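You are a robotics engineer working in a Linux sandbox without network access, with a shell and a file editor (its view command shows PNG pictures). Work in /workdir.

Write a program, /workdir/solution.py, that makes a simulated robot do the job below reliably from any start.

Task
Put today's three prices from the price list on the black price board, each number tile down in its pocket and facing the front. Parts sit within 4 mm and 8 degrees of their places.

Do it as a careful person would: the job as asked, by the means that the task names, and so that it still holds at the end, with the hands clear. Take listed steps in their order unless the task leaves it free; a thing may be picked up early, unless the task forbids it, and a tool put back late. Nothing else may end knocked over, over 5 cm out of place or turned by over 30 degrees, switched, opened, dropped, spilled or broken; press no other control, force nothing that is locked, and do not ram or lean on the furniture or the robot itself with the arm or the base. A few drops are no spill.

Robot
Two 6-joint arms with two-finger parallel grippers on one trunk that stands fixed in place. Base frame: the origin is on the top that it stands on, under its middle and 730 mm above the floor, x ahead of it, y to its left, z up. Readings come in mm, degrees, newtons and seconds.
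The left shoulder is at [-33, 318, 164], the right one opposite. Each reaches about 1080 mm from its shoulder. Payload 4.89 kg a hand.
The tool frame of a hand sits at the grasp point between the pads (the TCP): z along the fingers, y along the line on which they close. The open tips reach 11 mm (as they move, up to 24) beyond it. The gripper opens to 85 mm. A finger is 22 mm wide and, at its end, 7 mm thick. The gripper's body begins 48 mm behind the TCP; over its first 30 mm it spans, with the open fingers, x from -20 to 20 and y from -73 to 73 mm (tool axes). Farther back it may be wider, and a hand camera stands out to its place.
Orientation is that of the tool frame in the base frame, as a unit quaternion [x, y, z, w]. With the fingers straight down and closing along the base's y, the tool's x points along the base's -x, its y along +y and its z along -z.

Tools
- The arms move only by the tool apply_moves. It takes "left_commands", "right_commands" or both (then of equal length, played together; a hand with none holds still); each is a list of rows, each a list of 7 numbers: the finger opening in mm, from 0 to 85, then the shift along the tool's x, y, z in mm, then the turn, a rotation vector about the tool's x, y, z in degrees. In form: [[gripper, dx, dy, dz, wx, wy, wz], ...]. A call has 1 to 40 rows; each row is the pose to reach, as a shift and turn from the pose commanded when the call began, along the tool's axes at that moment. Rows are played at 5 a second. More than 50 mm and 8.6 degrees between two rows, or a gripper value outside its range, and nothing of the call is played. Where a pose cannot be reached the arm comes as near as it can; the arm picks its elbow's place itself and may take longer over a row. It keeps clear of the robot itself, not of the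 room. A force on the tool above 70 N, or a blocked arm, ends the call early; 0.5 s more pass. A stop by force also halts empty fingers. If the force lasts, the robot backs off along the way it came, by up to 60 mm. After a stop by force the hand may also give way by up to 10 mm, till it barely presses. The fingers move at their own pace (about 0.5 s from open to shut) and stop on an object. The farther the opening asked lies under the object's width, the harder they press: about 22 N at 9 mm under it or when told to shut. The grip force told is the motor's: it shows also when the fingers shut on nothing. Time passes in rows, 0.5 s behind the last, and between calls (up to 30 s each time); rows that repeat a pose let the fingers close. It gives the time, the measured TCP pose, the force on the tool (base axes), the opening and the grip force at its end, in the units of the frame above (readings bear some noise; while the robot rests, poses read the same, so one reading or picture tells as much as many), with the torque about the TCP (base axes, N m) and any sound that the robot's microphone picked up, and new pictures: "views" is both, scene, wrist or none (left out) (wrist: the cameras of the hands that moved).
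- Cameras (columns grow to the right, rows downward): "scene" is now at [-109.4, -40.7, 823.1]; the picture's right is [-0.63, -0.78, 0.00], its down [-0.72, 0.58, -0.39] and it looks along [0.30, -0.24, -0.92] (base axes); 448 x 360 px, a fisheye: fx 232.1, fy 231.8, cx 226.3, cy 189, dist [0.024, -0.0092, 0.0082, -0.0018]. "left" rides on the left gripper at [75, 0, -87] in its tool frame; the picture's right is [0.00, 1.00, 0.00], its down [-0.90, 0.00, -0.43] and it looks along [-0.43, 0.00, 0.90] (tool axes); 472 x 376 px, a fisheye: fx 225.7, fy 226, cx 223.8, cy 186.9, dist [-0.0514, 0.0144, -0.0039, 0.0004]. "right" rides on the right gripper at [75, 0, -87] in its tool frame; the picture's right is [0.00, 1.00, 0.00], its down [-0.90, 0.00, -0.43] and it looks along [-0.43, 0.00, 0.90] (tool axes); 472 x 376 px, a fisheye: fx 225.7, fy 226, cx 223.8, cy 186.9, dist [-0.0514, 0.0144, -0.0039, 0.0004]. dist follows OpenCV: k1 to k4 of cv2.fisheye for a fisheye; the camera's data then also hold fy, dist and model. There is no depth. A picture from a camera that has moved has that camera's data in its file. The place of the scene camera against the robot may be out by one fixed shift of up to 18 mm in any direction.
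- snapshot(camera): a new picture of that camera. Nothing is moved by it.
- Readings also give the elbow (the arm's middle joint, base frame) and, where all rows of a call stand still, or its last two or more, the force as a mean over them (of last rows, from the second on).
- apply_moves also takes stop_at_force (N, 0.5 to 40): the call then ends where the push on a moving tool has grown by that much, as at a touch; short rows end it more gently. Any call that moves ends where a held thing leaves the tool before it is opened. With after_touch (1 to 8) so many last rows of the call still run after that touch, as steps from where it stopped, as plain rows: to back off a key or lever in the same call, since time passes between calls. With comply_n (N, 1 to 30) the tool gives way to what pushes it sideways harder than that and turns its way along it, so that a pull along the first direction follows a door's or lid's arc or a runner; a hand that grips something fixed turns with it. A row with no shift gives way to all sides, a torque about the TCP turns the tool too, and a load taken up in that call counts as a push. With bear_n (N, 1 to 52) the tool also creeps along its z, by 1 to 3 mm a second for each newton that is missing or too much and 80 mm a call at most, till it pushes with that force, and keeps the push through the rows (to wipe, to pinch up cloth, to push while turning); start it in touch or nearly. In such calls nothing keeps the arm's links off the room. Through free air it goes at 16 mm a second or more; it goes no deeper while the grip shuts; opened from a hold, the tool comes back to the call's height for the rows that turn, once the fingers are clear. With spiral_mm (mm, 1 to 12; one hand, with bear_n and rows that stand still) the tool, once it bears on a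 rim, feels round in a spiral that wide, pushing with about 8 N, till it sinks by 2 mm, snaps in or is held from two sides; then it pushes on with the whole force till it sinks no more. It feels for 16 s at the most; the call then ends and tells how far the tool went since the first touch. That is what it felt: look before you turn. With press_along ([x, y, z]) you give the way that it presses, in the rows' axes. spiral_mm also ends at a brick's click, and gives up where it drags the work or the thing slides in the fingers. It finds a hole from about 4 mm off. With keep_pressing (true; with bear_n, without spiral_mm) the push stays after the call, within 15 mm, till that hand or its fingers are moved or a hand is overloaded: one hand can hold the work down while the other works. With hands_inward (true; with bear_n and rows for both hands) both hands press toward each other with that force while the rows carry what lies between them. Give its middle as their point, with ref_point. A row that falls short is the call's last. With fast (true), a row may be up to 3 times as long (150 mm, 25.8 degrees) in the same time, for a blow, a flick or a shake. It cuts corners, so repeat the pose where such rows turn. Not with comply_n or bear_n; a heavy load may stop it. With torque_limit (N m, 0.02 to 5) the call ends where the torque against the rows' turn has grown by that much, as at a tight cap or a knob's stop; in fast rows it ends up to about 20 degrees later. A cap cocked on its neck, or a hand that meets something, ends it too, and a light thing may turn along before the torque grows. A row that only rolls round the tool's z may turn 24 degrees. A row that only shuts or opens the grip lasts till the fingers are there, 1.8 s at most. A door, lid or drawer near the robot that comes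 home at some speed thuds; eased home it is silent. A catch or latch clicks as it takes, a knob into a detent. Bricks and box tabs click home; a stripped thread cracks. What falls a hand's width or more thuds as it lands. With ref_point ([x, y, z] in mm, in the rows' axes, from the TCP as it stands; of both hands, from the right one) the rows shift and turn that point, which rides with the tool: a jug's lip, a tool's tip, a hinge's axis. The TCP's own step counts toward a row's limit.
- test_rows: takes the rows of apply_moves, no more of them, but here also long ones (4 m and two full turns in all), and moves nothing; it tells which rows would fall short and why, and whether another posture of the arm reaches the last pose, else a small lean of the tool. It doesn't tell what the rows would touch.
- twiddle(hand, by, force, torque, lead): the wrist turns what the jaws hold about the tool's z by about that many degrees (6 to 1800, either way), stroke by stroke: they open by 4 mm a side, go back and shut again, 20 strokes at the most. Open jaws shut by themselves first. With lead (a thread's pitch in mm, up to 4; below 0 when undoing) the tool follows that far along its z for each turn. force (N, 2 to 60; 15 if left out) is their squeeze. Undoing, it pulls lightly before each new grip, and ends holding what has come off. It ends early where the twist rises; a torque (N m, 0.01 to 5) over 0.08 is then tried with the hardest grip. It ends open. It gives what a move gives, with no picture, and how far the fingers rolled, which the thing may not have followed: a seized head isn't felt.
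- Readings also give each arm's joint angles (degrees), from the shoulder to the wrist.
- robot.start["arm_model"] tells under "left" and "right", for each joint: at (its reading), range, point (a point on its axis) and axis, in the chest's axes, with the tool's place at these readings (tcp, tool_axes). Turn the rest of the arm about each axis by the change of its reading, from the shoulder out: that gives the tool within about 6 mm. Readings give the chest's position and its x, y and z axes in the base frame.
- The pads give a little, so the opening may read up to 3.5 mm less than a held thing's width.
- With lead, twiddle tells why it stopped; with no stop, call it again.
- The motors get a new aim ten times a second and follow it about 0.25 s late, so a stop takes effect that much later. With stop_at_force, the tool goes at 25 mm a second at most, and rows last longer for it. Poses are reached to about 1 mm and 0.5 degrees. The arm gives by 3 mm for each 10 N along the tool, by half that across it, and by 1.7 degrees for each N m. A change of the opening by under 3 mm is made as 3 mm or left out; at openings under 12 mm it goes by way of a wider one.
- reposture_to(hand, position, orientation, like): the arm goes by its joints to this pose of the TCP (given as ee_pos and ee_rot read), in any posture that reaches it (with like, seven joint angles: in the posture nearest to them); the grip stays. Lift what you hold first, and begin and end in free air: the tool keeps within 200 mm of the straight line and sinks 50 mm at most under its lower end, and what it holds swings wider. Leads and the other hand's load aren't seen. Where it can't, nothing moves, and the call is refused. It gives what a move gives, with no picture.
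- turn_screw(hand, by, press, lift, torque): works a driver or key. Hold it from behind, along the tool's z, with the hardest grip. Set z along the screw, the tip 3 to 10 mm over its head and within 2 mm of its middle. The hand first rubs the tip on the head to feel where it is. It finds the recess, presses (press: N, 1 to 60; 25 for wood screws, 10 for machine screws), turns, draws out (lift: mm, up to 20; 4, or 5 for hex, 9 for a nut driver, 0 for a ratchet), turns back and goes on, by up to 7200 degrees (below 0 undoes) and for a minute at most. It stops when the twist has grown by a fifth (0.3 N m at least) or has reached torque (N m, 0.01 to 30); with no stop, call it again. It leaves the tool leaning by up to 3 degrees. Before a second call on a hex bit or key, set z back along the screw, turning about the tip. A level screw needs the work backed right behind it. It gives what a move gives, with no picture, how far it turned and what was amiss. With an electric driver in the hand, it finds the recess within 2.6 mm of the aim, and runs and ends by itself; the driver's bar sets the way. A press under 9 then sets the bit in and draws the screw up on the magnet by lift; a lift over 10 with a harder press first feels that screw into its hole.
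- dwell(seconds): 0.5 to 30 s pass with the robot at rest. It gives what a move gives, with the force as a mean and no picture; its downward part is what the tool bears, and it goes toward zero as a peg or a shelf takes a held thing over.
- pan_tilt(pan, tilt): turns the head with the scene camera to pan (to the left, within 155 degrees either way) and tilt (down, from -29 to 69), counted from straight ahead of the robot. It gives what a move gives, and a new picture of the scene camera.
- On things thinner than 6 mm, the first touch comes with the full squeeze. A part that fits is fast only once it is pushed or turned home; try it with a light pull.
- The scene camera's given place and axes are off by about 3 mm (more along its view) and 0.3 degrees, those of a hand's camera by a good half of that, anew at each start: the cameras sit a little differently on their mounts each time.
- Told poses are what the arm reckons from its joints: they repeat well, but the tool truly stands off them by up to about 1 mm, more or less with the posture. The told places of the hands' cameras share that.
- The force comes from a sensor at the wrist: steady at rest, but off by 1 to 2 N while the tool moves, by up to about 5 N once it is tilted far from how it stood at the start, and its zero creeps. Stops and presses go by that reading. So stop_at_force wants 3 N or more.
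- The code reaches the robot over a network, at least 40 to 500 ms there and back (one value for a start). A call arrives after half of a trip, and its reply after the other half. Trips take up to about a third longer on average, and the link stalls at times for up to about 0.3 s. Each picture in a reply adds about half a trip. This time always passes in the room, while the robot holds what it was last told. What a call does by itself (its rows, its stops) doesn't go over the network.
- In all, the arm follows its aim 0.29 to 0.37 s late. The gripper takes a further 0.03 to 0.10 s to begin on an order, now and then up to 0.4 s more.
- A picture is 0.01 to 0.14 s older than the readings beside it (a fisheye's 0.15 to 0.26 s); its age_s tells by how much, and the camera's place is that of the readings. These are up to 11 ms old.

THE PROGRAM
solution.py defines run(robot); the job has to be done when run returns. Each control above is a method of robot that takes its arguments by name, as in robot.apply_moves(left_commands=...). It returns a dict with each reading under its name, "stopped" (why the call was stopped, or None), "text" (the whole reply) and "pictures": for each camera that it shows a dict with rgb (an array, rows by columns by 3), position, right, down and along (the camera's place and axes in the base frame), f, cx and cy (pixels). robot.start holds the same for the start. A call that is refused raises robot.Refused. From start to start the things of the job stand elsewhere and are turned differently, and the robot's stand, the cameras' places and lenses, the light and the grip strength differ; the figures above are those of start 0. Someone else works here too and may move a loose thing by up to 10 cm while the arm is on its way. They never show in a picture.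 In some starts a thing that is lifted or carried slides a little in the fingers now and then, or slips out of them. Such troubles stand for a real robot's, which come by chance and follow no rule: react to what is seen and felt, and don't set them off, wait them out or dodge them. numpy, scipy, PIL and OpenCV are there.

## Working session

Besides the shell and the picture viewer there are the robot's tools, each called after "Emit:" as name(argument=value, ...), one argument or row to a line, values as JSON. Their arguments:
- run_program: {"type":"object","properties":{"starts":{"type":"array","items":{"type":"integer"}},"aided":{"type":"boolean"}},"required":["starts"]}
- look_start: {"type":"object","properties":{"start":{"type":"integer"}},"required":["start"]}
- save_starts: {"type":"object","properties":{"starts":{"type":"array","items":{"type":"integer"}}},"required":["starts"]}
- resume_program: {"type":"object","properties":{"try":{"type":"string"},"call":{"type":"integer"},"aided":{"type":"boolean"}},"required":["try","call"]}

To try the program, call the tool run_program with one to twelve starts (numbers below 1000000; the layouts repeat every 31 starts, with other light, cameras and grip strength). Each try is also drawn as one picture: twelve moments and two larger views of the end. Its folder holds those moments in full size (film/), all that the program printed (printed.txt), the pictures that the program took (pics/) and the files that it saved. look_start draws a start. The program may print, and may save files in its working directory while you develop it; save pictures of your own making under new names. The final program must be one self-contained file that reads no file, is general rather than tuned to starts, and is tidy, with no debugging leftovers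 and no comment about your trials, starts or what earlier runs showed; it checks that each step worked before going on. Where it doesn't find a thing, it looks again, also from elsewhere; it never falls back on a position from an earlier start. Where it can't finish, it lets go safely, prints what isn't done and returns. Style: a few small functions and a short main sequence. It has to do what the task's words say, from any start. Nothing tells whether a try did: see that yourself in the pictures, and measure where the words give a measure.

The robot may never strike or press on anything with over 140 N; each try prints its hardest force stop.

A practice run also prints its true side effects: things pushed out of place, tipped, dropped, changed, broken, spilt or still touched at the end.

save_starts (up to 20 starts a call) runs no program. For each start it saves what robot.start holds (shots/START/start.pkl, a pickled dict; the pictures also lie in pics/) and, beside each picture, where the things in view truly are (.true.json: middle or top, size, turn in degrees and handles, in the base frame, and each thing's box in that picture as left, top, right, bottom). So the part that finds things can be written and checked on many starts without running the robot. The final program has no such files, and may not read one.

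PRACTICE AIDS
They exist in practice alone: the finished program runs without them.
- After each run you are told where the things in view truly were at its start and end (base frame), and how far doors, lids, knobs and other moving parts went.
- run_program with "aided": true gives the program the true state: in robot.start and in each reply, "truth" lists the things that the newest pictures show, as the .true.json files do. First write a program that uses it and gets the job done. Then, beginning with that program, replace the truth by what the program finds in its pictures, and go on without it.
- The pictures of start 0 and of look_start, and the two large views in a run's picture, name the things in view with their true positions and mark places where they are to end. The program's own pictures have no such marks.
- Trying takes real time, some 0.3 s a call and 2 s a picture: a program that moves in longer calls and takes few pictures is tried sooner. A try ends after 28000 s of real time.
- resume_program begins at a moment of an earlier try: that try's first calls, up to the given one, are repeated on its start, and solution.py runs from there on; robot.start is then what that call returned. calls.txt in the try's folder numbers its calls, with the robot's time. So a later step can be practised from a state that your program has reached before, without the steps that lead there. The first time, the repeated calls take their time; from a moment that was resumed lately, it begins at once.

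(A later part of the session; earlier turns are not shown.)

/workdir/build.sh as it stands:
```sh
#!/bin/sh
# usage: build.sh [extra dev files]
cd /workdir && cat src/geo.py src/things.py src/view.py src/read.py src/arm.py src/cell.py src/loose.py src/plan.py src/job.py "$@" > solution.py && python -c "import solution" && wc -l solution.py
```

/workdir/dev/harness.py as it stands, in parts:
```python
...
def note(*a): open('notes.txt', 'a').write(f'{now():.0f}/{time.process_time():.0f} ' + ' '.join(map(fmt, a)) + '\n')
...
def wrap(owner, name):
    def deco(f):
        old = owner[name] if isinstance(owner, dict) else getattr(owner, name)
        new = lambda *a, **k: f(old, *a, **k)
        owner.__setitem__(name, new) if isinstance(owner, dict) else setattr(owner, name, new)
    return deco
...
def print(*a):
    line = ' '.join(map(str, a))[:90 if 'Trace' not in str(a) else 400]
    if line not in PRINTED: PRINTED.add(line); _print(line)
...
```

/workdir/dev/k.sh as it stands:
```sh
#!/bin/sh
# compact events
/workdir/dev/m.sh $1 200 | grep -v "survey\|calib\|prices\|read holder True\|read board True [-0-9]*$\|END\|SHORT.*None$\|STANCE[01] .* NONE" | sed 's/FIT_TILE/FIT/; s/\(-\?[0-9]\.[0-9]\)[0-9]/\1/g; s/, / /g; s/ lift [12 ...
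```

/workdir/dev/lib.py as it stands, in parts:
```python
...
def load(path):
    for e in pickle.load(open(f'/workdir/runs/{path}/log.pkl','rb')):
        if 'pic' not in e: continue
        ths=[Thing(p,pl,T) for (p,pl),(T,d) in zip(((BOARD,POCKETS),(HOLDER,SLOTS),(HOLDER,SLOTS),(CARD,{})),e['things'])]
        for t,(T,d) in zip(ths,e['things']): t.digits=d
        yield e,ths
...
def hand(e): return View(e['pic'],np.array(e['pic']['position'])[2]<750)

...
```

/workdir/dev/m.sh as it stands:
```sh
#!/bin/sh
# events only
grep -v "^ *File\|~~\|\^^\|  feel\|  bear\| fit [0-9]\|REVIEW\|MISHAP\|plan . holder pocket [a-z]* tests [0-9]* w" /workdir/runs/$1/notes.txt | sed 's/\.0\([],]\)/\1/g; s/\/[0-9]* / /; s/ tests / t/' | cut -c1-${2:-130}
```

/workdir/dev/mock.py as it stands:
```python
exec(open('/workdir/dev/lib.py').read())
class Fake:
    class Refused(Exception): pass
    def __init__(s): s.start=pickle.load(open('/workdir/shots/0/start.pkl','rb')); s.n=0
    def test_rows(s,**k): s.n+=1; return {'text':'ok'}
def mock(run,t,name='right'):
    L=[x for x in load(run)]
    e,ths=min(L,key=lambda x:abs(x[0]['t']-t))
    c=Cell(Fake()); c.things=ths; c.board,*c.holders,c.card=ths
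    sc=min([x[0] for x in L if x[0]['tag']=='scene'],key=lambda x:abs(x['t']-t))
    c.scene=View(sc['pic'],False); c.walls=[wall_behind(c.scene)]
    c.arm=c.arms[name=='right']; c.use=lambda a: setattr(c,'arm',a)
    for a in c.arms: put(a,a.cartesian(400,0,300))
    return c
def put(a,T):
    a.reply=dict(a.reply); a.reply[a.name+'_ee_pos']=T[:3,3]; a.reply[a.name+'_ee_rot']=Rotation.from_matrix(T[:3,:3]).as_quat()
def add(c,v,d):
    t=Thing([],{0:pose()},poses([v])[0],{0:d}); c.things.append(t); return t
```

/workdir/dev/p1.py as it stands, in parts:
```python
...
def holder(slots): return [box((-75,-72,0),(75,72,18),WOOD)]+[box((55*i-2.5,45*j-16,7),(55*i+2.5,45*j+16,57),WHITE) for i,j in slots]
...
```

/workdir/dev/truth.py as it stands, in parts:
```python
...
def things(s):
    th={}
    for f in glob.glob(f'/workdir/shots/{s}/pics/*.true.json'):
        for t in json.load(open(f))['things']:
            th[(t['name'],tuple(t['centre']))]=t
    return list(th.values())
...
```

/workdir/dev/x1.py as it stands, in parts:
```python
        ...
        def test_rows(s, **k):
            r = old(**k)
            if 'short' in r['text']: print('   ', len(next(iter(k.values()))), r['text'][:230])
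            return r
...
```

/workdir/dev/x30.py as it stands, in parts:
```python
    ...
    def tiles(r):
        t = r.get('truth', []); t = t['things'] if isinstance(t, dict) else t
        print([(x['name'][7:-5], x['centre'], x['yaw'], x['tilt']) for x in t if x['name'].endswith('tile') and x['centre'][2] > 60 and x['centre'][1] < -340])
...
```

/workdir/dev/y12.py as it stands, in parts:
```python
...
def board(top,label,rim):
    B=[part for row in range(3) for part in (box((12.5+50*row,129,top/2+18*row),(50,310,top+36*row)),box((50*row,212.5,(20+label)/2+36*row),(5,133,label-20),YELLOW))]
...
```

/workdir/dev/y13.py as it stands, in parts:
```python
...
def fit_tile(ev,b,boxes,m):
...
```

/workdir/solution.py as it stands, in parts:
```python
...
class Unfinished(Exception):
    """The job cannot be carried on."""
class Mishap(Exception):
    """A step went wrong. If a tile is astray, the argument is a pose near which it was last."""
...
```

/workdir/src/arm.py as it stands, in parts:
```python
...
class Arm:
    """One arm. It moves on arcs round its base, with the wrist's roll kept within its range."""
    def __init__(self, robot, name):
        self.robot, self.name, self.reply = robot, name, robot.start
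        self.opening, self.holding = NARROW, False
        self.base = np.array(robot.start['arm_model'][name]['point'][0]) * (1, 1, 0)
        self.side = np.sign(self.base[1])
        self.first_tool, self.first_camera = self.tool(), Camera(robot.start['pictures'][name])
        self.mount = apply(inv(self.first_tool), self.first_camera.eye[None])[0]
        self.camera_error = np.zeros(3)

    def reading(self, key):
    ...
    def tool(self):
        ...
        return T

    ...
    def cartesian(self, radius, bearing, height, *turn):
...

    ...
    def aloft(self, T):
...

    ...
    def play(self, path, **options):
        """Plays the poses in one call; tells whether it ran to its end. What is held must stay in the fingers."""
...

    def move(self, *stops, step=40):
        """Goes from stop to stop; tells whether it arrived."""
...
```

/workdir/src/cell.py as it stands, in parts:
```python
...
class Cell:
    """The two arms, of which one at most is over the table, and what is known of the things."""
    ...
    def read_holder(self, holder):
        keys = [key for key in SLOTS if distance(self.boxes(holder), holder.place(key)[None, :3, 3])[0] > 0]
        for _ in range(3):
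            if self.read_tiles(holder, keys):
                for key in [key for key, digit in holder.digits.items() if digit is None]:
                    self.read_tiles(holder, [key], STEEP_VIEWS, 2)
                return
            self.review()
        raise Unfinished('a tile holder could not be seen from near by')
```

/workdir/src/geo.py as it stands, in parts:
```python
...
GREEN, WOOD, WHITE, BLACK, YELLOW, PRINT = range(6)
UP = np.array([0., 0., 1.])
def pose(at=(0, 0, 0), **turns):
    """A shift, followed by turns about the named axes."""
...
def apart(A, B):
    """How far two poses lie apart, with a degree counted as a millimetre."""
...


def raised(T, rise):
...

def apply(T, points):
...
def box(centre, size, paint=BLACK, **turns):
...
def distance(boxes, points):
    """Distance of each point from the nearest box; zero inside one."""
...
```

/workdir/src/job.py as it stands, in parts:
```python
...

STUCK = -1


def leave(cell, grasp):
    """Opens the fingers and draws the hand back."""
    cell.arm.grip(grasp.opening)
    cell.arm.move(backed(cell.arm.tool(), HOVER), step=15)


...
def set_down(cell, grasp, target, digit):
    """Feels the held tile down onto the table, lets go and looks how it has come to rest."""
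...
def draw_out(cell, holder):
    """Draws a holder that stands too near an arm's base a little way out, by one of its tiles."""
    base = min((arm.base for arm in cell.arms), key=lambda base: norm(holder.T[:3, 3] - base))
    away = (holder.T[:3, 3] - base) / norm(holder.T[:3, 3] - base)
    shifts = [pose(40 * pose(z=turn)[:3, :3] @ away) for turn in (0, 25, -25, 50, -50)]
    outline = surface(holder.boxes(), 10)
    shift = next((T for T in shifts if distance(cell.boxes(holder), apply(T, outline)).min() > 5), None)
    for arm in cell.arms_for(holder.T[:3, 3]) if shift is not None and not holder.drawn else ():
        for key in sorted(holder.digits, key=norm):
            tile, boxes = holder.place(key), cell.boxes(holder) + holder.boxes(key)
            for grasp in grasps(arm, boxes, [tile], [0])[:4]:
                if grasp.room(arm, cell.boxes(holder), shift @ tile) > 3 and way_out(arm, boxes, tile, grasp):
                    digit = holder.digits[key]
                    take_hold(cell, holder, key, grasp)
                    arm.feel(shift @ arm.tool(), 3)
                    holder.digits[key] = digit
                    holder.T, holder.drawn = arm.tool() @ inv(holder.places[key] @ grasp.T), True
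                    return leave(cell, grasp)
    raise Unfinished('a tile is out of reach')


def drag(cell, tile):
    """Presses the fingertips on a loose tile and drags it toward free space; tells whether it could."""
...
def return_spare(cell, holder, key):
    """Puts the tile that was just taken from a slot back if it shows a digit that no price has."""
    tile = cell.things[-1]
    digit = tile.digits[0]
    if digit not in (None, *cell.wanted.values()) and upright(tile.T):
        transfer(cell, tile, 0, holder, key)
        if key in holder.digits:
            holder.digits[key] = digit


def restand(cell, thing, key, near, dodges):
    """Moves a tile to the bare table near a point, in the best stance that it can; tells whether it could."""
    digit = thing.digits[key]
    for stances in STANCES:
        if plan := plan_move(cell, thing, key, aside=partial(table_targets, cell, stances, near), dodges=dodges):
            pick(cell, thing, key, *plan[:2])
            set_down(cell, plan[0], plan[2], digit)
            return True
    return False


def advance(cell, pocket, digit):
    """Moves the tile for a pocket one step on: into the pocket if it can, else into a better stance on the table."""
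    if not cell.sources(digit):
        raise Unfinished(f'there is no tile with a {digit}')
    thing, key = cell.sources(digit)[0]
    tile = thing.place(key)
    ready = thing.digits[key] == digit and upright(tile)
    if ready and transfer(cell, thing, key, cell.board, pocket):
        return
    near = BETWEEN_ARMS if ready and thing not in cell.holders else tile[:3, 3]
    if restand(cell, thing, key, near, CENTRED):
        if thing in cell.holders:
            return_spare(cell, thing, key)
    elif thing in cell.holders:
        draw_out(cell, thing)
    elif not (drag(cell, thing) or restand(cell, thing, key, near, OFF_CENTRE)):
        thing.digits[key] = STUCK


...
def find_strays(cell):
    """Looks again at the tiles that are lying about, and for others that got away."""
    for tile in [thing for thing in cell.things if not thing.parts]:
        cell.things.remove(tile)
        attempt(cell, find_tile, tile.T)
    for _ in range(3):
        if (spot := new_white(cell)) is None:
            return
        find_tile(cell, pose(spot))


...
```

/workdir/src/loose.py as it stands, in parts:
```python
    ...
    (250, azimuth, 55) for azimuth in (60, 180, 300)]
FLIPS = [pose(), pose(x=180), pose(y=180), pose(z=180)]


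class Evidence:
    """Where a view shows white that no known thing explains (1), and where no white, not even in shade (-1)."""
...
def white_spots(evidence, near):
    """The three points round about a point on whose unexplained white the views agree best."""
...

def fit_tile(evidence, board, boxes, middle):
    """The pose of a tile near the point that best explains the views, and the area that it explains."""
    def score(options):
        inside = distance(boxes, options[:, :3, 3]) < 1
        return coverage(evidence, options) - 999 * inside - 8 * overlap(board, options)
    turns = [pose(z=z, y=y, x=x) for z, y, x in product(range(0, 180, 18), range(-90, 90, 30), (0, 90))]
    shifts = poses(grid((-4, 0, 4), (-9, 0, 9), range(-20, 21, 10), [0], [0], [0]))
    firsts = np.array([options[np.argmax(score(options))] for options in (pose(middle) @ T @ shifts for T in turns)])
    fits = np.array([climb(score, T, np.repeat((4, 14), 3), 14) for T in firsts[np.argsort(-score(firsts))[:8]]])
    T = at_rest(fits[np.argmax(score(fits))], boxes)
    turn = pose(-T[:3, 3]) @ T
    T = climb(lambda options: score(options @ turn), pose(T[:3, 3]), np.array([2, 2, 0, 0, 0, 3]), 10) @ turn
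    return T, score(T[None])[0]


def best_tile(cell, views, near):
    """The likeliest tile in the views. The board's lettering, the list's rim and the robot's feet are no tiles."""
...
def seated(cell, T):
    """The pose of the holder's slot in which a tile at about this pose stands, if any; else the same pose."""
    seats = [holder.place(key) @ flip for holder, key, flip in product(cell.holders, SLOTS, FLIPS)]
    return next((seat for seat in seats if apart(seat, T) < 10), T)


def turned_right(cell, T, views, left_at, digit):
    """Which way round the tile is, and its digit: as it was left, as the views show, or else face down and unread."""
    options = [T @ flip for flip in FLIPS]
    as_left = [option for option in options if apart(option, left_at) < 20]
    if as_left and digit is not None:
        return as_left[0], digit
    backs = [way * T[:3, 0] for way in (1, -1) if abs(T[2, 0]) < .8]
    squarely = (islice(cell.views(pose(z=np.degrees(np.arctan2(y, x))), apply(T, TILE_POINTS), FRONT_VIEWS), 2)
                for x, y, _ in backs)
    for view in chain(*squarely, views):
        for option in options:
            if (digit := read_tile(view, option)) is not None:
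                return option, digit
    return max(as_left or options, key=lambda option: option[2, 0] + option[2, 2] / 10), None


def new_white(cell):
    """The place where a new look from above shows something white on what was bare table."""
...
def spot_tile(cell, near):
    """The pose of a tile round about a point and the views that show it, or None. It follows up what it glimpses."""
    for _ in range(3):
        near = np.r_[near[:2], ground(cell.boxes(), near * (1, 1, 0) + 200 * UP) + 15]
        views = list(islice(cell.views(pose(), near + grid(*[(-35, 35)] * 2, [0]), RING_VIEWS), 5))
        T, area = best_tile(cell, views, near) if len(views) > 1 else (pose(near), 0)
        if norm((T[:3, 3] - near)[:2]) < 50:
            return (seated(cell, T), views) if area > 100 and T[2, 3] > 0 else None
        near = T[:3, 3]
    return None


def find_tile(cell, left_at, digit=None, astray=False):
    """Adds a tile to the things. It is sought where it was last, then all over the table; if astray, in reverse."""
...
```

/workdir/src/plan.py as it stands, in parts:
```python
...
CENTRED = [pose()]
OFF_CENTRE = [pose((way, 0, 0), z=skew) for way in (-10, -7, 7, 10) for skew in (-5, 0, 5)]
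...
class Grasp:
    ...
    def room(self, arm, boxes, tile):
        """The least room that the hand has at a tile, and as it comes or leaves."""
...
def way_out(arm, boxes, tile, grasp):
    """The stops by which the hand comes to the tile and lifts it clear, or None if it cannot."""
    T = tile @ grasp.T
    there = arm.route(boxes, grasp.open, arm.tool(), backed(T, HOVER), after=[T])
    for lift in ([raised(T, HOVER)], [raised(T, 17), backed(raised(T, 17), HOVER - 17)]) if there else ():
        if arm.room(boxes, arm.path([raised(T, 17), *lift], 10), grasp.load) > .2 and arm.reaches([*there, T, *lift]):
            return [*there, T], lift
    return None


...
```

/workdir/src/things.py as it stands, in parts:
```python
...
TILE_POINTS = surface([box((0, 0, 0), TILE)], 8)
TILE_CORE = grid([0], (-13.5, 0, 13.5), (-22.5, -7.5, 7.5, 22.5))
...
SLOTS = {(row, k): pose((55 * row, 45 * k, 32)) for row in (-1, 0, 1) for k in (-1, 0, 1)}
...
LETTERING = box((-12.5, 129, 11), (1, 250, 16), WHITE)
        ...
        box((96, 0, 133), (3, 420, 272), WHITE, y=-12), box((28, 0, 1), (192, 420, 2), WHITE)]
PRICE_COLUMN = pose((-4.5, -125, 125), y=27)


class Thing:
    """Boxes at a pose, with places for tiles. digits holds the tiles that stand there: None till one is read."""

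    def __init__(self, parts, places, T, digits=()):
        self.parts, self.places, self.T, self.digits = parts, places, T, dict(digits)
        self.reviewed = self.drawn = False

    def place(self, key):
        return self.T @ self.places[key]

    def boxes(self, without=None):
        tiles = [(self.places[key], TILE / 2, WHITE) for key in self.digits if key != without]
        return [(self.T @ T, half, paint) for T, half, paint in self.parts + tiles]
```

```bash
cd /workdir; cat > dev/w9.py <<'E'
exec(open('/workdir/dev/mock.py').read())
def cands(cell, views, near):
    feet = [box(base, (120, 120, 400), WHITE) for base in (0 * UP, *(arm.base for arm in cell.arms))]
    boxes = cell.boxes() + feet + Thing([LETTERING], {}, cell.board.T).boxes()
    rim = [(T, half + 10 * (half > 9), WHITE) for T, half, _ in cell.card.boxes()]
    evidence = [Evidence(view, boxes + rim) for view in views]
    return [(*fit_tile(evidence, cell.board, boxes, middle), boxes) for middle in white_spots(evidence, near)]
out=[]
for run in sys.argv[2:]:
    L=list(load(run)); i=0; c=Cell(Fake())
    while i<len(L):
        if L[i][0]['tag']!='ring': i+=1; continue
        j=i
        while j<len(L) and L[j][0]['tag']=='ring' and L[j][0]['t']==L[i][0]['t']: j+=1
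        e,ths=L[j-1]; c.things=ths+[Thing([],{0:pose()},T,d) for T,d in e['things'][4:]]; c.board=ths[0]; c.card=ths[3]
        c.walls=[box((ths[0].T[0,3]+520,0,500),(100,3000,1000),WHITE)]
        odd=e.get('odd',())
        for T,a,boxes in cands(c,[hand(x[0]) for x in L[i:j]],e['near']):
            err=min([norm(np.array(o[1:4])-T[:3,3]) for o in odd]+[999])
            low=apply(raised(T,-8),TILE_CORE)
            out.append(dict(run=run,i=i,T=T,area=a,err=err,off=norm((T[:3,3]-e['near'])[:2]),held=room(boxes,low)<=0,n=j-i,
                            where=[round(distance(t.boxes(),T[None,:3,3])[0]) for t in ths]))
        i=j
pickle.dump(out,open(f'/workdir/dev/w9_{sys.argv[1]}.pkl','wb'))
E
cd runs; A=$(ls -d 030_* | head -6); B=$(ls -d 030_* | tail -6); cd ..; export OMP_NUM_THREADS=1; (python dev/w9.py a $A > dev/w9a.txt 2>&1 &  python dev/w9.py b $B > dev/w9b.txt 2>&1; wait); tail -3 dev/w9a.txt dev/w9b.txt
```

```text
tail: option used in invalid context -- 3
```

```bash
cd /workdir; cat dev/w9a.txt dev/w9b.txt | tail -5; cat > dev/w10.py <<'E'
import pickle,sys,numpy as np
o=[x for k in sys.argv[1:] for x in pickle.load(open(f'/workdir/dev/w9_{k}.pkl','rb'))]
print(len(o)//3,'sets')
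f=lambda x:print(x['run'][-3:],x['i'],'area',round(x['area']),'err',round(x['err']),'off',round(x['off']),'held',x['held'],x['T'][:3,3].round().tolist(),abs(x['T'][2,:3]).round(1).tolist(),x['where'])
print('true, small or not held'); [f(x) for x in o if x['err']<8 and (x['area']<230 or not x['held'])]
print('false, large'); [f(x) for x in sorted(o,key=lambda x:-x['area']) if x['err']>=25 and x['area']>25]
E
python dev/w10.py a b | head -70
```

```text
106 sets
true, small or not held
288 32 area 52 err 2 off 64 held True [351.0, -372.0, 34.0] [0.0, 1.0, 0.0] [98, 463, 5, 185]
false, large
312 62 area 719 err 999 off 0 held True [0.0, -240.0, 25.0] [0.0, 0.0, 1.0] [225, 317, 336, 503]
312 62 area 718 err 999 off 1 held True [-0.0, -239.0, 25.0] [0.0, 0.0, 1.0] [226, 317, 337, 504]
334 52 area 587 err 189 off 177 held False [209.0, -818.0, 113.0] [0.0, 0.0, 1.0] [398, 743, 199, 468]
312 62 area 491 err 999 off 1 held True [0.0, -239.0, 9.0] [0.0, 0.0, 1.0] [225, 317, 336, 503]
334 52 area 463 err 160 off 135 held False [250.0, -802.0, 125.0] [0.0, 0.0, 1.0] [380, 728, 191, 438]
339 63 area 450 err 223 off 223 held False [-48.0, -266.0, 41.0] [0.0, 1.0, 0.0] [273, 314, 263, 464]
284 26 area 355 err 27 off 2 held True [345.0, -658.0, -2.0] [0.0, 0.0, 1.0] [284, 656, 99, 330]
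334 54 area 349 err 231 off 232 held False [326.0, -579.0, 73.0] [0.0, 0.0, 1.0] [155, 511, 39, 199]
285 27 area 143 err 37 off 23 held True [408.0, 164.0, -12.0] [0.0, 0.0, 1.0] [230, 80, 550, 153]
288 32 area 121 err 254 off 191 held False [377.0, -122.0, 45.0] [0.0, 1.0, 0.0] [3, 212, 197, 124]
288 32 area 116 err 253 off 190 held False [377.0, -123.0, 50.0] [0.0, 1.0, 0.0] [3, 214, 197, 126]
290 41 area 97 err 164 off 163 held True [-8.0, -418.0, -2.0] [0.0, 1.0, 0.0] [210, 168, 570, 393]
306 48 area 33 err 137 off 132 held False [376.0, 92.0, 60.0] [0.0, 1.0, 0.3] [3, 328, 168, 101]
```

```bash
cd /workdir; python - <<'E'
import re
p='src/loose.py'; s=open(p).read()
s=s.replace('''def fit_tile(evidence, board, boxes, middle):
    """The pose of a tile near the point that best explains the views, and the area that it explains."""
''','''def borne(T, boxes):
    """Whether a tile at this pose is above the table and has something just below it."""
    return T[2, 3] > 0 and room(boxes, apply(raised(T, -8), TILE_POINTS * (0, .9, .9))) < 1.5


def fit_tile(evidence, board, boxes, middle):
    """The pose of a tile near the point that best explains the views, and how much: too little if it floats."""
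''')
s=s.replace('''    return T, score(T[None])[0]
''','''    return T, min(score(T[None])[0], np.inf if borne(T, boxes) else LEAST_AREA - 10)
''')
s=s.replace("if area > 100 and T[2, 3] > 0 else None","if area > LEAST_AREA else None")
s=s.replace("FLIPS = [pose(), pose(x=180), pose(y=180), pose(z=180)]\n","FLIPS = [pose(), pose(x=180), pose(y=180), pose(z=180)]\nLEAST_AREA = 40\n")
open(p,'w').write(s)
p='src/job.py'; s=open(p).read()
s=s.replace('''    for _ in range(3):
        if (spot := new_white(cell)) is None:
            return
        find_tile(cell, pose(spot))
''','''    for T in (*[holder.T for holder in cell.holders], cell.board.T @ pose((60, 130, 0))):
        with suppress(Unfinished):
            for _ in range(3):
                find_tile(cell, T, astray=True)
''')
s=s.replace('"""Looks again at the tiles that are lying about, and for others that got away."""','"""Looks again at the tiles that are lying about, and for others on the table, the holders and the board."""')
open(p,'w').write(s)
E
cat > dev/w11.py <<'E'
exec(open('/workdir/dev/mock.py').read())
for run in sys.argv[1:]:
    L=list(load(run)); i=0; c=Cell(Fake())
    while i<len(L):
        if L[i][0]['tag']!='ring': i+=1; continue
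        j=i
        while j<len(L) and L[j][0]['tag']=='ring' and L[j][0]['t']==L[i][0]['t']: j+=1
        e,ths=L[j-1]; c.things=ths+[Thing([],{0:pose()},T,d) for T,d in e['things'][4:]]; c.board=ths[0]; c.card=ths[3]
        c.walls=[box((ths[0].T[0,3]+520,0,500),(100,3000,1000),WHITE)]
        odd=e.get('odd',()); V=[hand(x[0]) for x in L[i:j]]
        if min(distance(t.boxes(),e['near'][None])[0] for t in ths[:3])<60:
            for n in range(3):
                T,a=best_tile(c,V,e['near'])
                err=min([norm(np.array(o[1:4])-T[:3,3]) for o in odd]+[999])
                print(run[-3:],i,n,'area',round(a),'err',round(err),'off',round(norm((T[:3,3]-e['near'])[:2])),T[:3,3].round().tolist(),abs(T[2,:3]).round(1).tolist(),flush=True)
                if a<=LEAST_AREA: break
                c.things.append(Thing([],{0:pose()},seated(c,T) if hasattr(c,'holders') else T,{0:None}))
        i=j
E
cd runs; A=$(ls -d 030_* | head -6); B=$(ls -d 030_* | tail -6); cd ..; export OMP_NUM_THREADS=1; (timeout 560 python dev/w11.py $A > dev/w11a.txt 2>&1 &  timeout 560 python dev/w11.py $B > dev/w11b.txt 2>&1; wait); cat dev/w11a.txt dev/w11b.txt | wc -l;  cat dev/w11a.txt dev/w11b.txt | awk '($5>15 && $7>7) || ($3==0 && $5<200)' | head -50
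```

```text
72
283 27 1 area 30 err 199 off 107 [279.0, -175.0, 121.0] [0.0, 0.9, 0.4]
283 32 1 area 24 err 158 off 150 [277.0, -197.0, 63.0] [0.0, 1.0, 0.0]
283 37 2 area 360 err 9 off 58 [235.0, -376.0, 34.0] [0.0, 1.0, 0.0]
283 60 1 area 30 err 191 off 186 [279.0, -227.0, 65.0] [0.0, 1.0, 0.0]
284 39 1 area 17 err 10 off 67 [387.0, -533.0, 43.0] [0.3, 0.9, 0.1]
287 30 1 area 30 err 132 off 128 [217.0, -327.0, 110.0] [0.0, 1.0, 0.0]
288 32 0 area 52 err 2 off 64 [351.0, -372.0, 34.0] [0.0, 1.0, 0.0]
288 32 1 area 30 err 253 off 190 [377.0, -123.0, 50.0] [0.0, 1.0, 0.0]
288 37 0 area 1 err 277 off 147 [230.0, -133.0, -28.0] [0.0, 0.0, 1.0]
288 42 0 area 8 err 245 off 25 [238.0, -156.0, 38.0] [0.0, 1.0, 0.0]
288 57 0 area 475 err 9 off 7 [346.0, -393.0, 34.0] [0.0, 1.0, 0.0]
288 57 2 area 30 err 113 off 123 [374.0, -279.0, 103.0] [0.0, 0.0, 1.0]
289 32 1 area 30 err 224 off 192 [212.0, -521.0, 133.0] [0.0, 1.0, 0.0]
306 64 1 area 30 err 176 off 167 [-21.0, 143.0, 55.0] [0.0, 1.0, 0.0]
312 25 1 area 30 err 229 off 170 [379.0, -273.0, 63.0] [0.0, 0.4, 0.9]
312 30 1 area 57 err 32 off 30 [328.0, -479.0, 33.0] [0.0, 0.0, 1.0]
312 36 1 area 30 err 251 off 250 [188.0, -335.0, 103.0] [0.0, 1.0, 0.0]
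312 52 1 area 30 err 182 off 99 [139.0, -263.0, 155.0] [0.0, 0.0, 1.0]
339 87 1 area 26 err 152 off 59 [115.0, -483.0, 172.0] [0.0, 0.0, 1.0]
339 117 1 area 30 err 175 off 171 [25.0, -551.0, 76.0] [0.0, 1.0, 0.0]
```

```bash
cd /workdir; grep "^283 37\|^312 30\|^288 57" dev/w11?.txt; dev/k.sh 030_start283 200 | sed -n 1,14p; dev/k.sh 030_start339 150 | sed -n 1,60p
```

```text
dev/w11a.txt:283 37 0 area 898 err 2 off 10 [191.0, -351.0, 20.0] [1.0, 0.0, 0.0]
dev/w11a.txt:283 37 1 area 420 err 7 off 26 [160.0, -340.0, 25.0] [0.0, 0.0, 1.0]
dev/w11a.txt:283 37 2 area 360 err 9 off 58 [235.0, -376.0, 34.0] [0.0, 1.0, 0.0]
dev/w11a.txt:288 57 0 area 475 err 9 off 7 [346.0, -393.0, 34.0] [0.0, 1.0, 0.0]
dev/w11a.txt:288 57 1 area 75 err 4 off 42 [335.0, -360.0, 33.0] [0.2, 0.2, 0.9]
dev/w11a.txt:288 57 2 area 30 err 113 off 123 [374.0, -279.0, 103.0] [0.0, 0.0, 1.0]
dev/w11b.txt:312 30 0 area 1272 err 2 off 1 [354.0, -494.0, 20.0] [1.0, 0.0, 0.0]
dev/w11b.txt:312 30 1 area 57 err 32 off 30 [328.0, -479.0, 33.0] [0.0, 0.0, 1.0]
dev/w11b.txt:312 30 2 area 2 err 218 off 155 [309.0, -347.0, 174.0] [0.0, 1.0, 0.0]

164 DROP right [231 -271 195]
174 NEW_WHITE None
204 FIT 27 5 [217 -264 73] [216 -334 20] [1 0 0] 998  TRUE {('five' 215 -336 21 -4 90)}
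232 FIT 32 5 [216 -334 33] [216 -334 20] [1 0 0] 1174  TRUE {('five' 215 -336 21 -4 90)}  turned [1 0 -0] None
277 None tile STANCE2 left t2 NONE
319   SHORT left [181.6 -354.1 116.5 173.8 46.8 -0] [181 -354 76.5 173.7 46.8 -0.2] 4.0 stopped in row 3 (left hand): the held thing left the tool; the commanded pose is now the measured one
378 FIT 37 5 [181 -354 33] [191 -351 20] [1 0 0] 898  TRUE {('nine' 162 -341 32 -73 9) ('six' 297 -395 32 -73 0) ('five' 271 -309 32 -73 0) ('eight' 244 -410 32 -73 0) ('five' 190 -353 21 6 90) ('seve
378 DRAG [216 -334 20] True
448 None tile STANCE2 left t83 w 32.0 slant 0 [0 -255 2]
477 NEW_WHITE None
512 FIT 43 5 [192 -365 33] [191 -352 20] [1 0 0] 1195  TRUE {('nine' 162 -341 32 -73 9) ('five' 190 -353 21 6 90) ('six' 215 -326 32 -73 9)}  turned [1 -0 -0] None
560 None tile STANCE2 left t39 w 50.0 slant 0 [0 -240 2]
638 FIT 48 5 [0 -240 15] [-0 -240 2] [1 0 0] 1417  TRUE {('five' 0 -242 3 90 90) ('nine' 162 -341 32 -73 9) ('six' 215 -326 32 -73 9)}  turned [1 -0 0] None

144 read holder False --N87N655
217 5 holder pocket right t46 NONE
217 5 holder STANCE0 right t3 w 5.0 slant 0 [390 -525 25]
246 DROP right [372 -522 145]
256 NEW_WHITE [390 -505 3]
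287 FIT 23 5 [390 -505 15] [394 -505 2] [1 0 0] 1420  TRUE {('five' 395 -505 3 -54 90)}  turned [-1 -0 -0] 5
287 5 tile STANCE1 right t7 w 50.0 slant 45 [390 -675 16]
350 FIT 28 5 [390 -675 15] [390 -675 16] [0 1 0] 648  TRUE {('five' 390 -675 16 180 90)}  turned [0 -1 0] 5
350 5 tile STANCE0 right t7 w 5.0 slant 45 [510 -585 25]
412 FIT 33 5 [510 -585 15] [510 -585 25] [0 0 1] 696  TRUE {('five' 511 -585 25 135 0)}  turned [-0 -0 1] 5
412 5 tile pocket right t19 w 5.0 slant 30 [237 -348 33]
462 8 holder pocket right t36 NONE
462 8 holder STANCE0 right t7 w 5.0 slant 15 [270 -675 25]
493 DROP right [264 -648 145]
504 NEW_WHITE [235 -655 3]
534 FIT 40 5 [235 -655 15] [244 -657 2] [1 0 0] 1429  TRUE {('eight' 244 -658 3 -89 90)}  turned [1 0 -0] None
534 None tile STANCE1 right t7 w 50.0 slant 45 [360 -720 16]
593 FIT 45 5 [360 -720 15] [359 -720 16] [0 1 0] 648  TRUE {('eight' 360 -720 16 0 90)}  turned [0 -1 -0] None
617 None tile STANCE0 right t3 w 5.0 slant 45 [375 -630 25]
670 FIT 50 5 [375 -630 15] [375 -630 25] [0 0 1] 690  TRUE {('eight' 376 -630 25 -45 0)}  turned [-0 -0 1] 8
680 8 tile pocket right t3 w 5.0 slant 0 [237 -268 33]
725 None holder STANCE0 right t40 w 32.0 slant 30 [210 -720 25]
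761 NEW_WHITE None
811 FIT 57 5 [180 -463 33] [170 -464 33] [0 0 1] 347  TRUE {('nine' 170 -464 32 -87 0)}  turned [0 0 1] None
930 None tile STANCE2 left t2 NONE
959 DRAG [170 -464 32] False
1086 None tile! STANCE2 left t2 NONE
1086 None holder STANCE0 left t3 w 5.0 slant 0 [150 -165 25]
1158 FIT 63 5 [150 -165 15] [149 -164 25] [0 0 1] 469  TRUE {('three' 150 -165 25 -45 0)}  turned [-0 0 1] 3
1172 3 tile pocket right t3 w 5.0 slant 0 [170 5 32]
1207 None holder STANCE0 right t13 w 5.0 slant 15 [375 -600 25]
1228 SLIDE 16
1267 FIT 69 5 [375 -600 15] [375 -600 25] [0 0 1] 693  TRUE {('seven' 376 -601 25 135 0)}  turned [-0 0 1] 7
1287 7 tile pocket right t7 w 5.0 slant 15 [237 -308 33]
1328 None holder STANCE0 right t27 w 32.0 slant 15 [420 -495 25]
1380 FIT 75 5 [420 -495 15] [419 -494 25] [0 0 1] 642  TRUE {('six' 420 -494 25 -133 0)}  turned [0 0 1] 6
1398 6 tile pocket right t43 NONE
1398 SETBACK there is no tile with a 9
1534 SETBACK there is no tile with a 9
1755 FIT 87 5 [170 -464 33] [170 -464 33] [0 0 1] 464  TRUE {('nine' 170 -464 32 -87 0)}  turned [0 0 1] None
1826 FIT 92 5 [419 -494 15] [419 -493 25] [0 0 1] 639  TRUE {('six' 420 -494 25 -133 0)}  turned [0 -0 1] 6
1853 NEW_WHITE None
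2030 None tile STANCE2 left t2 NONE
2059 DRAG [170 -460 32] False
2181 None tile! STANCE2 left t2 NONE
2181 SETBACK there is no tile with a 9
2199 SETBACK there is no tile with a 9
2281 FIT 117 5 [170 -460 33] [169 -465 31] [0 0 1] 433  TRUE {('nine' 170 -464 32 -87 0)}  turned [0 0 1] None
2346 FIT 122 5 [419 -493 15] [419 -494 25] [0 0 1] 640  TRUE {('six' 420 -494 25 -133 0)}  turned [0 0 1] 6
2375 NEW_WHITE None
2482 None tile STANCE0 right t56 w 32.0 slant 45 [210 -720 25]
2543 FIT 148 5 [210 -720 15] [209 -717 25] [0 0 1] 634  TRUE {('nine' 210 -718 25 -179 0)}  turned [0 0 1] 9
2558 9 tile pocket right t3 w 5.0 slant 0 [287 -268 69]
```

```bash
cd /workdir; dev/k.sh 029_start246 150; grep -n "^7[2-6][0-9]/" runs/030_start339/notes.txt | cut -c1-200; for d in runs/029_* runs/023_* runs/020_*; do s=${d##*start}; echo "$((s%31)) $s t=$(tail -1 $d/notes.txt | cut -d/ -f1) st=$(grep -c 'STANCE.* w ' $d/notes.txt) mis=$(grep -c MISHAP $d/notes.txt) sb=$(grep -c SETBACK $d/notes.txt) maxtests=$(grep -o 'tests [0-9]*' $d/notes.txt | cut -d' ' -f2 | sort -n | tail -1)"; done | sort -n | column -c 160
```

```text
197 5 holder pocket right t42 NONE
197 5 holder STANCE0 right t3 w 5.0 slant 0 [390 -525 25]
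270 FIT 25 5 [390 -525 15] [390 -526 25] [0 0 1] 679  turned [0 -0 1] 5
270 5 tile pocket right t22 NONE
270 5 tile STANCE0 right t3 w 5.0 slant 0 [360 15 25]
346 FIT 30 5 [360 15 15] [360 16 25] [0 0 1] 407  turned [0 0 1] 5
346 5 tile pocket right t31 w 5.0 slant 30 [237 -348 33]
408 7 holder pocket right t36 NONE
408 7 holder STANCE0 right t14 w 5.0 slant 15 [390 -525 25]
501 FIT 36 5 [390 -525 15] [389 -524 25] [0 0 1] 687  turned [0 0 1] 7
501 7 tile pocket right t7 w 5.0 slant 15 [237 -308 33]
555 8 holder pocket right t36 NONE
555 8 holder STANCE0 right t7 w 5.0 slant 15 [225 -720 25]
630 FIT 42 5 [225 -720 15] [224 -721 25] [0 0 1] 631  turned [0 0 1] 8
630 8 tile pocket right t3 w 5.0 slant 0 [237 -268 33]
691 None holder STANCE0 right t3 w 5.0 slant 0 [255 240 25]
760 FIT 48 5 [255 240 15] [254 240 25] [0 0 1] 543  turned [-0 -0 1] 4
776 None holder STANCE0 left t3 w 5.0 slant 0 [375 180 25]
833 FIT 54 5 [375 180 15] [375 180 25] [0 0 1] 515  turned [-0 0 1] 3
860 None holder STANCE0 right t58 w 32.0 slant 45 [390 -525 25]
937 FIT 60 5 [390 -525 15] [387 -524 25] [0 0 1] 560  turned [-0 -0 1] 9
958 9 tile pocket right t3 w 5.0 slant 0 [287 -268 69]
1144 4 tile pocket left t4 w 5.0 slant 0 [337 -267 105]

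85:721/97   bear 4 [-0.7, -1.8, -11.9] 4.7 stopped in row 5 (right hand): it sank a
86:725/99 plan None holder STANCE0 right tests 40 w 32.0 slant 30 area 127 lift 2 to [210.0, -720.0, 25.0]
87:743/99 fit 55 holder 0.9 [227.4, -506.2, 2.7] d [-0.1, -0.8, 0.2]
88:747/99   feel [4.06, -0.44, 6.82] 56.9 None
89:751/99 MISHAP [180.0, -463.0, 49.0]
90:761/105 REVIEW [[236.6, -347.7, -0.1], [189.4, 46.4, -26.8], [227.4, -506.2, 2.7], [488.2, -156.2, -2.5]]
91:761/105 NEW_WHITE Nonebash: column: command not found
```

```bash
cd /workdir; cat > dev/probe.py <<'E'

def run(robot):
    arm = Arm(robot, 'right')
    for lean, roll, op in ((0, 90, 18), (-25, 90, 18), (-25, 90, 57)):
        arm.opening = op
        far = arm.cartesian(330, -90, 110, 0, 0, roll)
        far = pose(far[:3, 3], x=lean) @ pose(-far[:3, 3]) @ far
        arm.move(arm.aloft(far), far)
        rows = [pose((0, d, 0)) @ far for d in range(8, 300, 8)]
        text = robot.test_rows(**arm.rows(rows))['text']
        print(lean, op, text[:330])
        out = []
        for k, T in enumerate(rows):
            if k % 3 == 0 or k > 14:
                before = 'short' in robot.test_rows(**arm.rows([T]))['text']
                arm.play([T] * 2); err = apart(arm.tool(), T)
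                if err > 2 or before: out.append((k + 1, before, round(err, 1)))
                if err > 22: break
        print(out)
        arm.move(far)
E
./build.sh dev/probe.py
```

```text
1332 solution.py
```

Emit:
run_program(
  starts=[0],
)

```text
start 0: the program ran to its end; ended at 38 s after 38 calls; force stops 0; side effects: none; picture: runs/031_start0/film.png
truly, at the start (base frame, mm): number two tile middle [178.0, 144.0, 32.0], turned -93.0 degrees; number four tile middle [123.0, 147.0, 32.0], turned -93.0 degrees; number five tile middle [273.0, -351.0, 32.0], turned -70.0 degrees; number zero tile middle [235.0, 187.0, 32.0], turned -93.0 degrees; number one tile middle [180.0, 189.0, 32.0], turned -93.0 degrees; number nine tile middle [170.0, -389.0, 32.0], turned -70.0 degrees; number zero tile middle [233.0, 142.0, 32.0], turned -93.0 degrees; number zero tile middle [231.0, 97.0, 32.0], turned -93.0 degrees; number eight tile middle [252.0, -454.0, 32.0], turned -70.0 degrees; number seven tile middle [237.0, -412.0, 32.0], turned -70.0 degrees; number five tile middle [288.0, -393.0, 32.0], turned -70.0 degrees; price list middle [578.0, -98.0, 133.0], turned -98.0 degrees; number three tile middle [176.0, 99.0, 32.0], turned -93.0 degrees; tile holder middle [178.0, 144.0, 9.0], turned -93.0 degrees
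truly, at the end (base frame, mm): number two tile middle [178.0, 144.0, 32.0], turned -93.0 degrees; number four tile middle [123.0, 147.0, 32.0], turned -93.0 degrees; number five tile middle [273.0, -351.0, 32.0], turned -70.0 degrees; number zero tile middle [235.0, 187.0, 32.0], turned -93.0 degrees; number one tile middle [180.0, 189.0, 32.0], turned -93.0 degrees; number nine tile middle [170.0, -389.0, 32.0], turned -70.0 degrees; number zero tile middle [233.0, 142.0, 32.0], turned -93.0 degrees; number zero tile middle [231.0, 97.0, 32.0], turned -93.0 degrees; number eight tile middle [252.0, -454.0, 32.0], turned -70.0 degrees; number seven tile middle [237.0, -412.0, 32.0], turned -70.0 degrees; number five tile middle [288.0, -393.0, 32.0], turned -70.0 degrees; price list middle [578.0, -98.0, 133.0], turned -98.0 degrees; number three tile middle [176.0, 99.0, 32.0], turned -93.0 degrees; tile holder middle [237.0, -412.0, 9.0], turned -70.0 degrees; number six tile middle [304.0, -435.0, 32.0], turned -70.0 degrees; number six tile middle [221.0, -370.0, 32.0], turned -70.0 degrees
0 18 right hand would fall short: row 17, 18, 19, 20, 21, 22, 23, 24, 25, 26, 27, 28, 29, 30, 31, 32, 33, 34, 35, 36, 37 (row 17: the arm would meet the robot's body; short by 8.0 mm and 0.0 degrees; no clear posture reaches the last pose from here)
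[(17, True, np.float64(8.5)), (18, True, np.float64(16.5)), (19, True, np.float64(24.5))]
-25 18 right hand would fall short: row 2, 3, 4, 5, 6, 7, 8, 9, 10, 11, 12, 13, 14, 15, 16, 17, 18, 19, 20, 21, 22, 23, 24, 25, 26, 27, 28, 29, 30, 31, 32, 33, 34, 35, 36, 37 (row 2: the arm would meet the robot's body; short by 10.0 mm and 0.0 degrees; no clear posture reaches the last pose from here)
[(4, True, np.float64(25.4))]
-25 57 right hand would fall short: row 2, 3, 4, 5, 6, 7, 8, 9, 10, 11, 12, 13, 14, 15, 16, 17, 18, 19, 20, 21, 22, 23, 24, 25, 26, 27, 28, 29, 30, 31, 32, 33, 34, 35, 36, 37 (row 2: the arm would meet the robot's body; short by 9.0 mm and 0.0 degrees; no clear posture reaches the last pose from here)
[(4, True, np.float64(25.0))]
```

```bash
cd /workdir; python - <<'E'
def sub(p,*pairs):
    s=open(p).read()
    for a,b in pairs:
        assert s.count(a)==1,(p,a)
        s=s.replace(a,b)
    open(p,'w').write(s)
sub('src/loose.py',
('''    seats = [holder.place(key) @ flip for holder, key, flip in product(cell.holders, SLOTS, FLIPS)]
    return next((seat for seat in seats if apart(seat, T) < 10), T)
''','''    seats = [holder.place(key) for holder, key in product(cell.holders, SLOTS)]
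    return next((seat for seat, flip in product(seats, FLIPS) if apart(seat @ flip, T) < 10), T)


def rejoin(cell, tile):
    """Counts a tile as a holder's again if it stands in a slot like the others."""
    for holder, key in product(cell.holders, SLOTS):
        if apart(holder.place(key), tile.T) < 1:
            cell.things.remove(tile)
            holder.digits[key] = tile.digits[0]
'''),
('''left_at, digit)
            return
''','''left_at, digit)
            return rejoin(cell, tile)
'''))
sub('src/job.py',
('''STUCK = -1


def leave''','''def leave'''),
('''        leave(cell, grasp)
        raise Mishap(goal)
''','''        arm.in_vain.append(goal)
        leave(cell, grasp)
        raise Mishap(goal)
'''),
('''a little way out, by one of its tiles."""''','''a little way out by one of its tiles; tells whether it could."""'''),
('''                    return leave(cell, grasp)
    raise Unfinished('a tile is out of reach')
''','''                    leave(cell, grasp)
                    return True
    return False
'''),
('digit = tile.digits[0]\n    if digit not in','digit = tile.digits.get(0)\n    if digit not in'),
('''    if restand(cell, thing, key, near, CENTRED):
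        if thing in cell.holders:
            return_spare(cell, thing, key)
    elif thing in cell.holders:
        draw_out(cell, thing)
    elif not (drag(cell, thing) or restand(cell, thing, key, near, OFF_CENTRE)):
''','''    shift = draw_out if thing in cell.holders else drag
    if not (restand(cell, thing, key, near, CENTRED) or shift(cell, thing)
            or restand(cell, thing, key, near, OFF_CENTRE)):
'''),
('''            set_down(cell, plan[0], plan[2], digit)
            return True
''','''            set_down(cell, plan[0], plan[2], digit)
            if thing in cell.holders:
                return_spare(cell, thing, key)
            return True
'''))
sub('src/things.py',
('PRICE_COLUMN = pose((-4.5, -125, 125), y=27)\n','PRICE_COLUMN = pose((-4.5, -125, 125), y=27)\nSTUCK = -1\n'),
('''    """Boxes at a pose, with places for tiles. digits holds the tiles that stand there: None till one is read."""
''','''    """Boxes at a pose, with places for tiles.

    digits holds the tiles that stand there: None till one is read, STUCK while there is no way to take it.
    """
'''))
sub('src/cell.py',
('''[0] > 0]
        for _ in range(3):
''','''[0] > 0]
        holder.digits.update({key: None for key, digit in holder.digits.items() if digit == STUCK})
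        for _ in range(3):
'''))
sub('src/arm.py',
('''        self.camera_error = np.zeros(3)
''','''        self.camera_error, self.in_vain = np.zeros(3), []
'''))
sub('src/plan.py',
('''or None if it cannot."""
    T = tile @ grasp.T
    there =''','''or None if it cannot or has tried in vain."""
    T = tile @ grasp.T
    if any(apart(T, tried) < 4 for tried in arm.in_vain):
        return None
    there ='''))
E
cat >> dev/harness.py <<'E'
@wrap(G, 'draw_out')
def _(old, c, h): r = old(c, h); note('DRAW_OUT', r); return r
@wrap(Arm, 'grip')
def _(old, a, *p, **k):
    old(a, *p, **k)
    if a.reply['stopped']: note('  SHORT grip', a.reply['stopped'][:70])
E
./build.sh; awk 'length>120' solution.py; python -m pyflakes solution.py 2>&1 | head; sed -n '/^def draw_out/,/^def drag/p;/^def return_spare/,/^def let_go/p' solution.py
```

```text
1325 solution.py
    """Draws a holder that stands too near an arm's base a little way out by one of its tiles; tells whether it could."""
python3.13: No module named pyflakes
def draw_out(cell, holder):
    """Draws a holder that stands too near an arm's base a little way out by one of its tiles; tells whether it could."""
    base = min((arm.base for arm in cell.arms), key=lambda base: norm(holder.T[:3, 3] - base))
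    away = (holder.T[:3, 3] - base) / norm(holder.T[:3, 3] - base)
    shifts = [pose(40 * pose(z=turn)[:3, :3] @ away) for turn in (0, 25, -25, 50, -50)]
    outline = surface(holder.boxes(), 10)
    shift = next((T for T in shifts if distance(cell.boxes(holder), apply(T, outline)).min() > 5), None)
    for arm in cell.arms_for(holder.T[:3, 3]) if shift is not None and not holder.drawn else ():
        for key in sorted(holder.digits, key=norm):
            tile, boxes = holder.place(key), cell.boxes(holder) + holder.boxes(key)
            for grasp in grasps(arm, boxes, [tile], [0])[:4]:
                if grasp.room(arm, cell.boxes(holder), shift @ tile) > 3 and way_out(arm, boxes, tile, grasp):
                    digit = holder.digits[key]
                    take_hold(cell, holder, key, grasp)
                    arm.feel(shift @ arm.tool(), 3)
                    holder.digits[key] = digit
                    holder.T, holder.drawn = arm.tool() @ inv(holder.places[key] @ grasp.T), True
                    leave(cell, grasp)
                    return True
    return False


def drag(cell, tile):
def return_spare(cell, holder, key):
    """Puts the tile that was just taken from a slot back if it shows a digit that no price has."""
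    tile = cell.things[-1]
    digit = tile.digits.get(0)
    if digit not in (None, *cell.wanted.values()) and upright(tile.T):
        transfer(cell, tile, 0, holder, key)
        if key in holder.digits:
            holder.digits[key] = digit


def restand(cell, thing, key, near, dodges):
    """Moves a tile to the bare table near a point, in the best stance that it can; tells whether it could."""
    digit = thing.digits[key]
    for stances in STANCES:
        if plan := plan_move(cell, thing, key, aside=partial(table_targets, cell, stances, near), dodges=dodges):
            pick(cell, thing, key, *plan[:2])
            set_down(cell, plan[0], plan[2], digit)
            if thing in cell.holders:
                return_spare(cell, thing, key)
            return True
    return False


def advance(cell, pocket, digit):
    """Moves the tile for a pocket one step on: into the pocket if it can, else into a better stance on the table."""
    if not cell.sources(digit):
        raise Unfinished(f'there is no tile with a {digit}')
    thing, key = cell.sources(digit)[0]
    tile = thing.place(key)
    ready = thing.digits[key] == digit and upright(tile)
    if ready and transfer(cell, thing, key, cell.board, pocket):
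        return
    near = BETWEEN_ARMS if ready and thing not in cell.holders else tile[:3, 3]
    shift = draw_out if thing in cell.holders else drag
    if not (restand(cell, thing, key, near, CENTRED) or shift(cell, thing)
            or restand(cell, thing, key, near, OFF_CENTRE)):
        thing.digits[key] = STUCK


def let_go(cell):
```

```bash
cd /workdir; sed -i "s/Draws a holder that stands too near an arm's base a little way out by one of its tiles; tells whether it could./Draws a holder a little way out from the nearer arm's base, by one of its tiles; tells whether it could./" src/job.py; ./build.sh; awk 'length>120' solution.py; ./build.sh dev/harness.py dev/drop.py
```

```text
1325 solution.py
1460 solution.py
```

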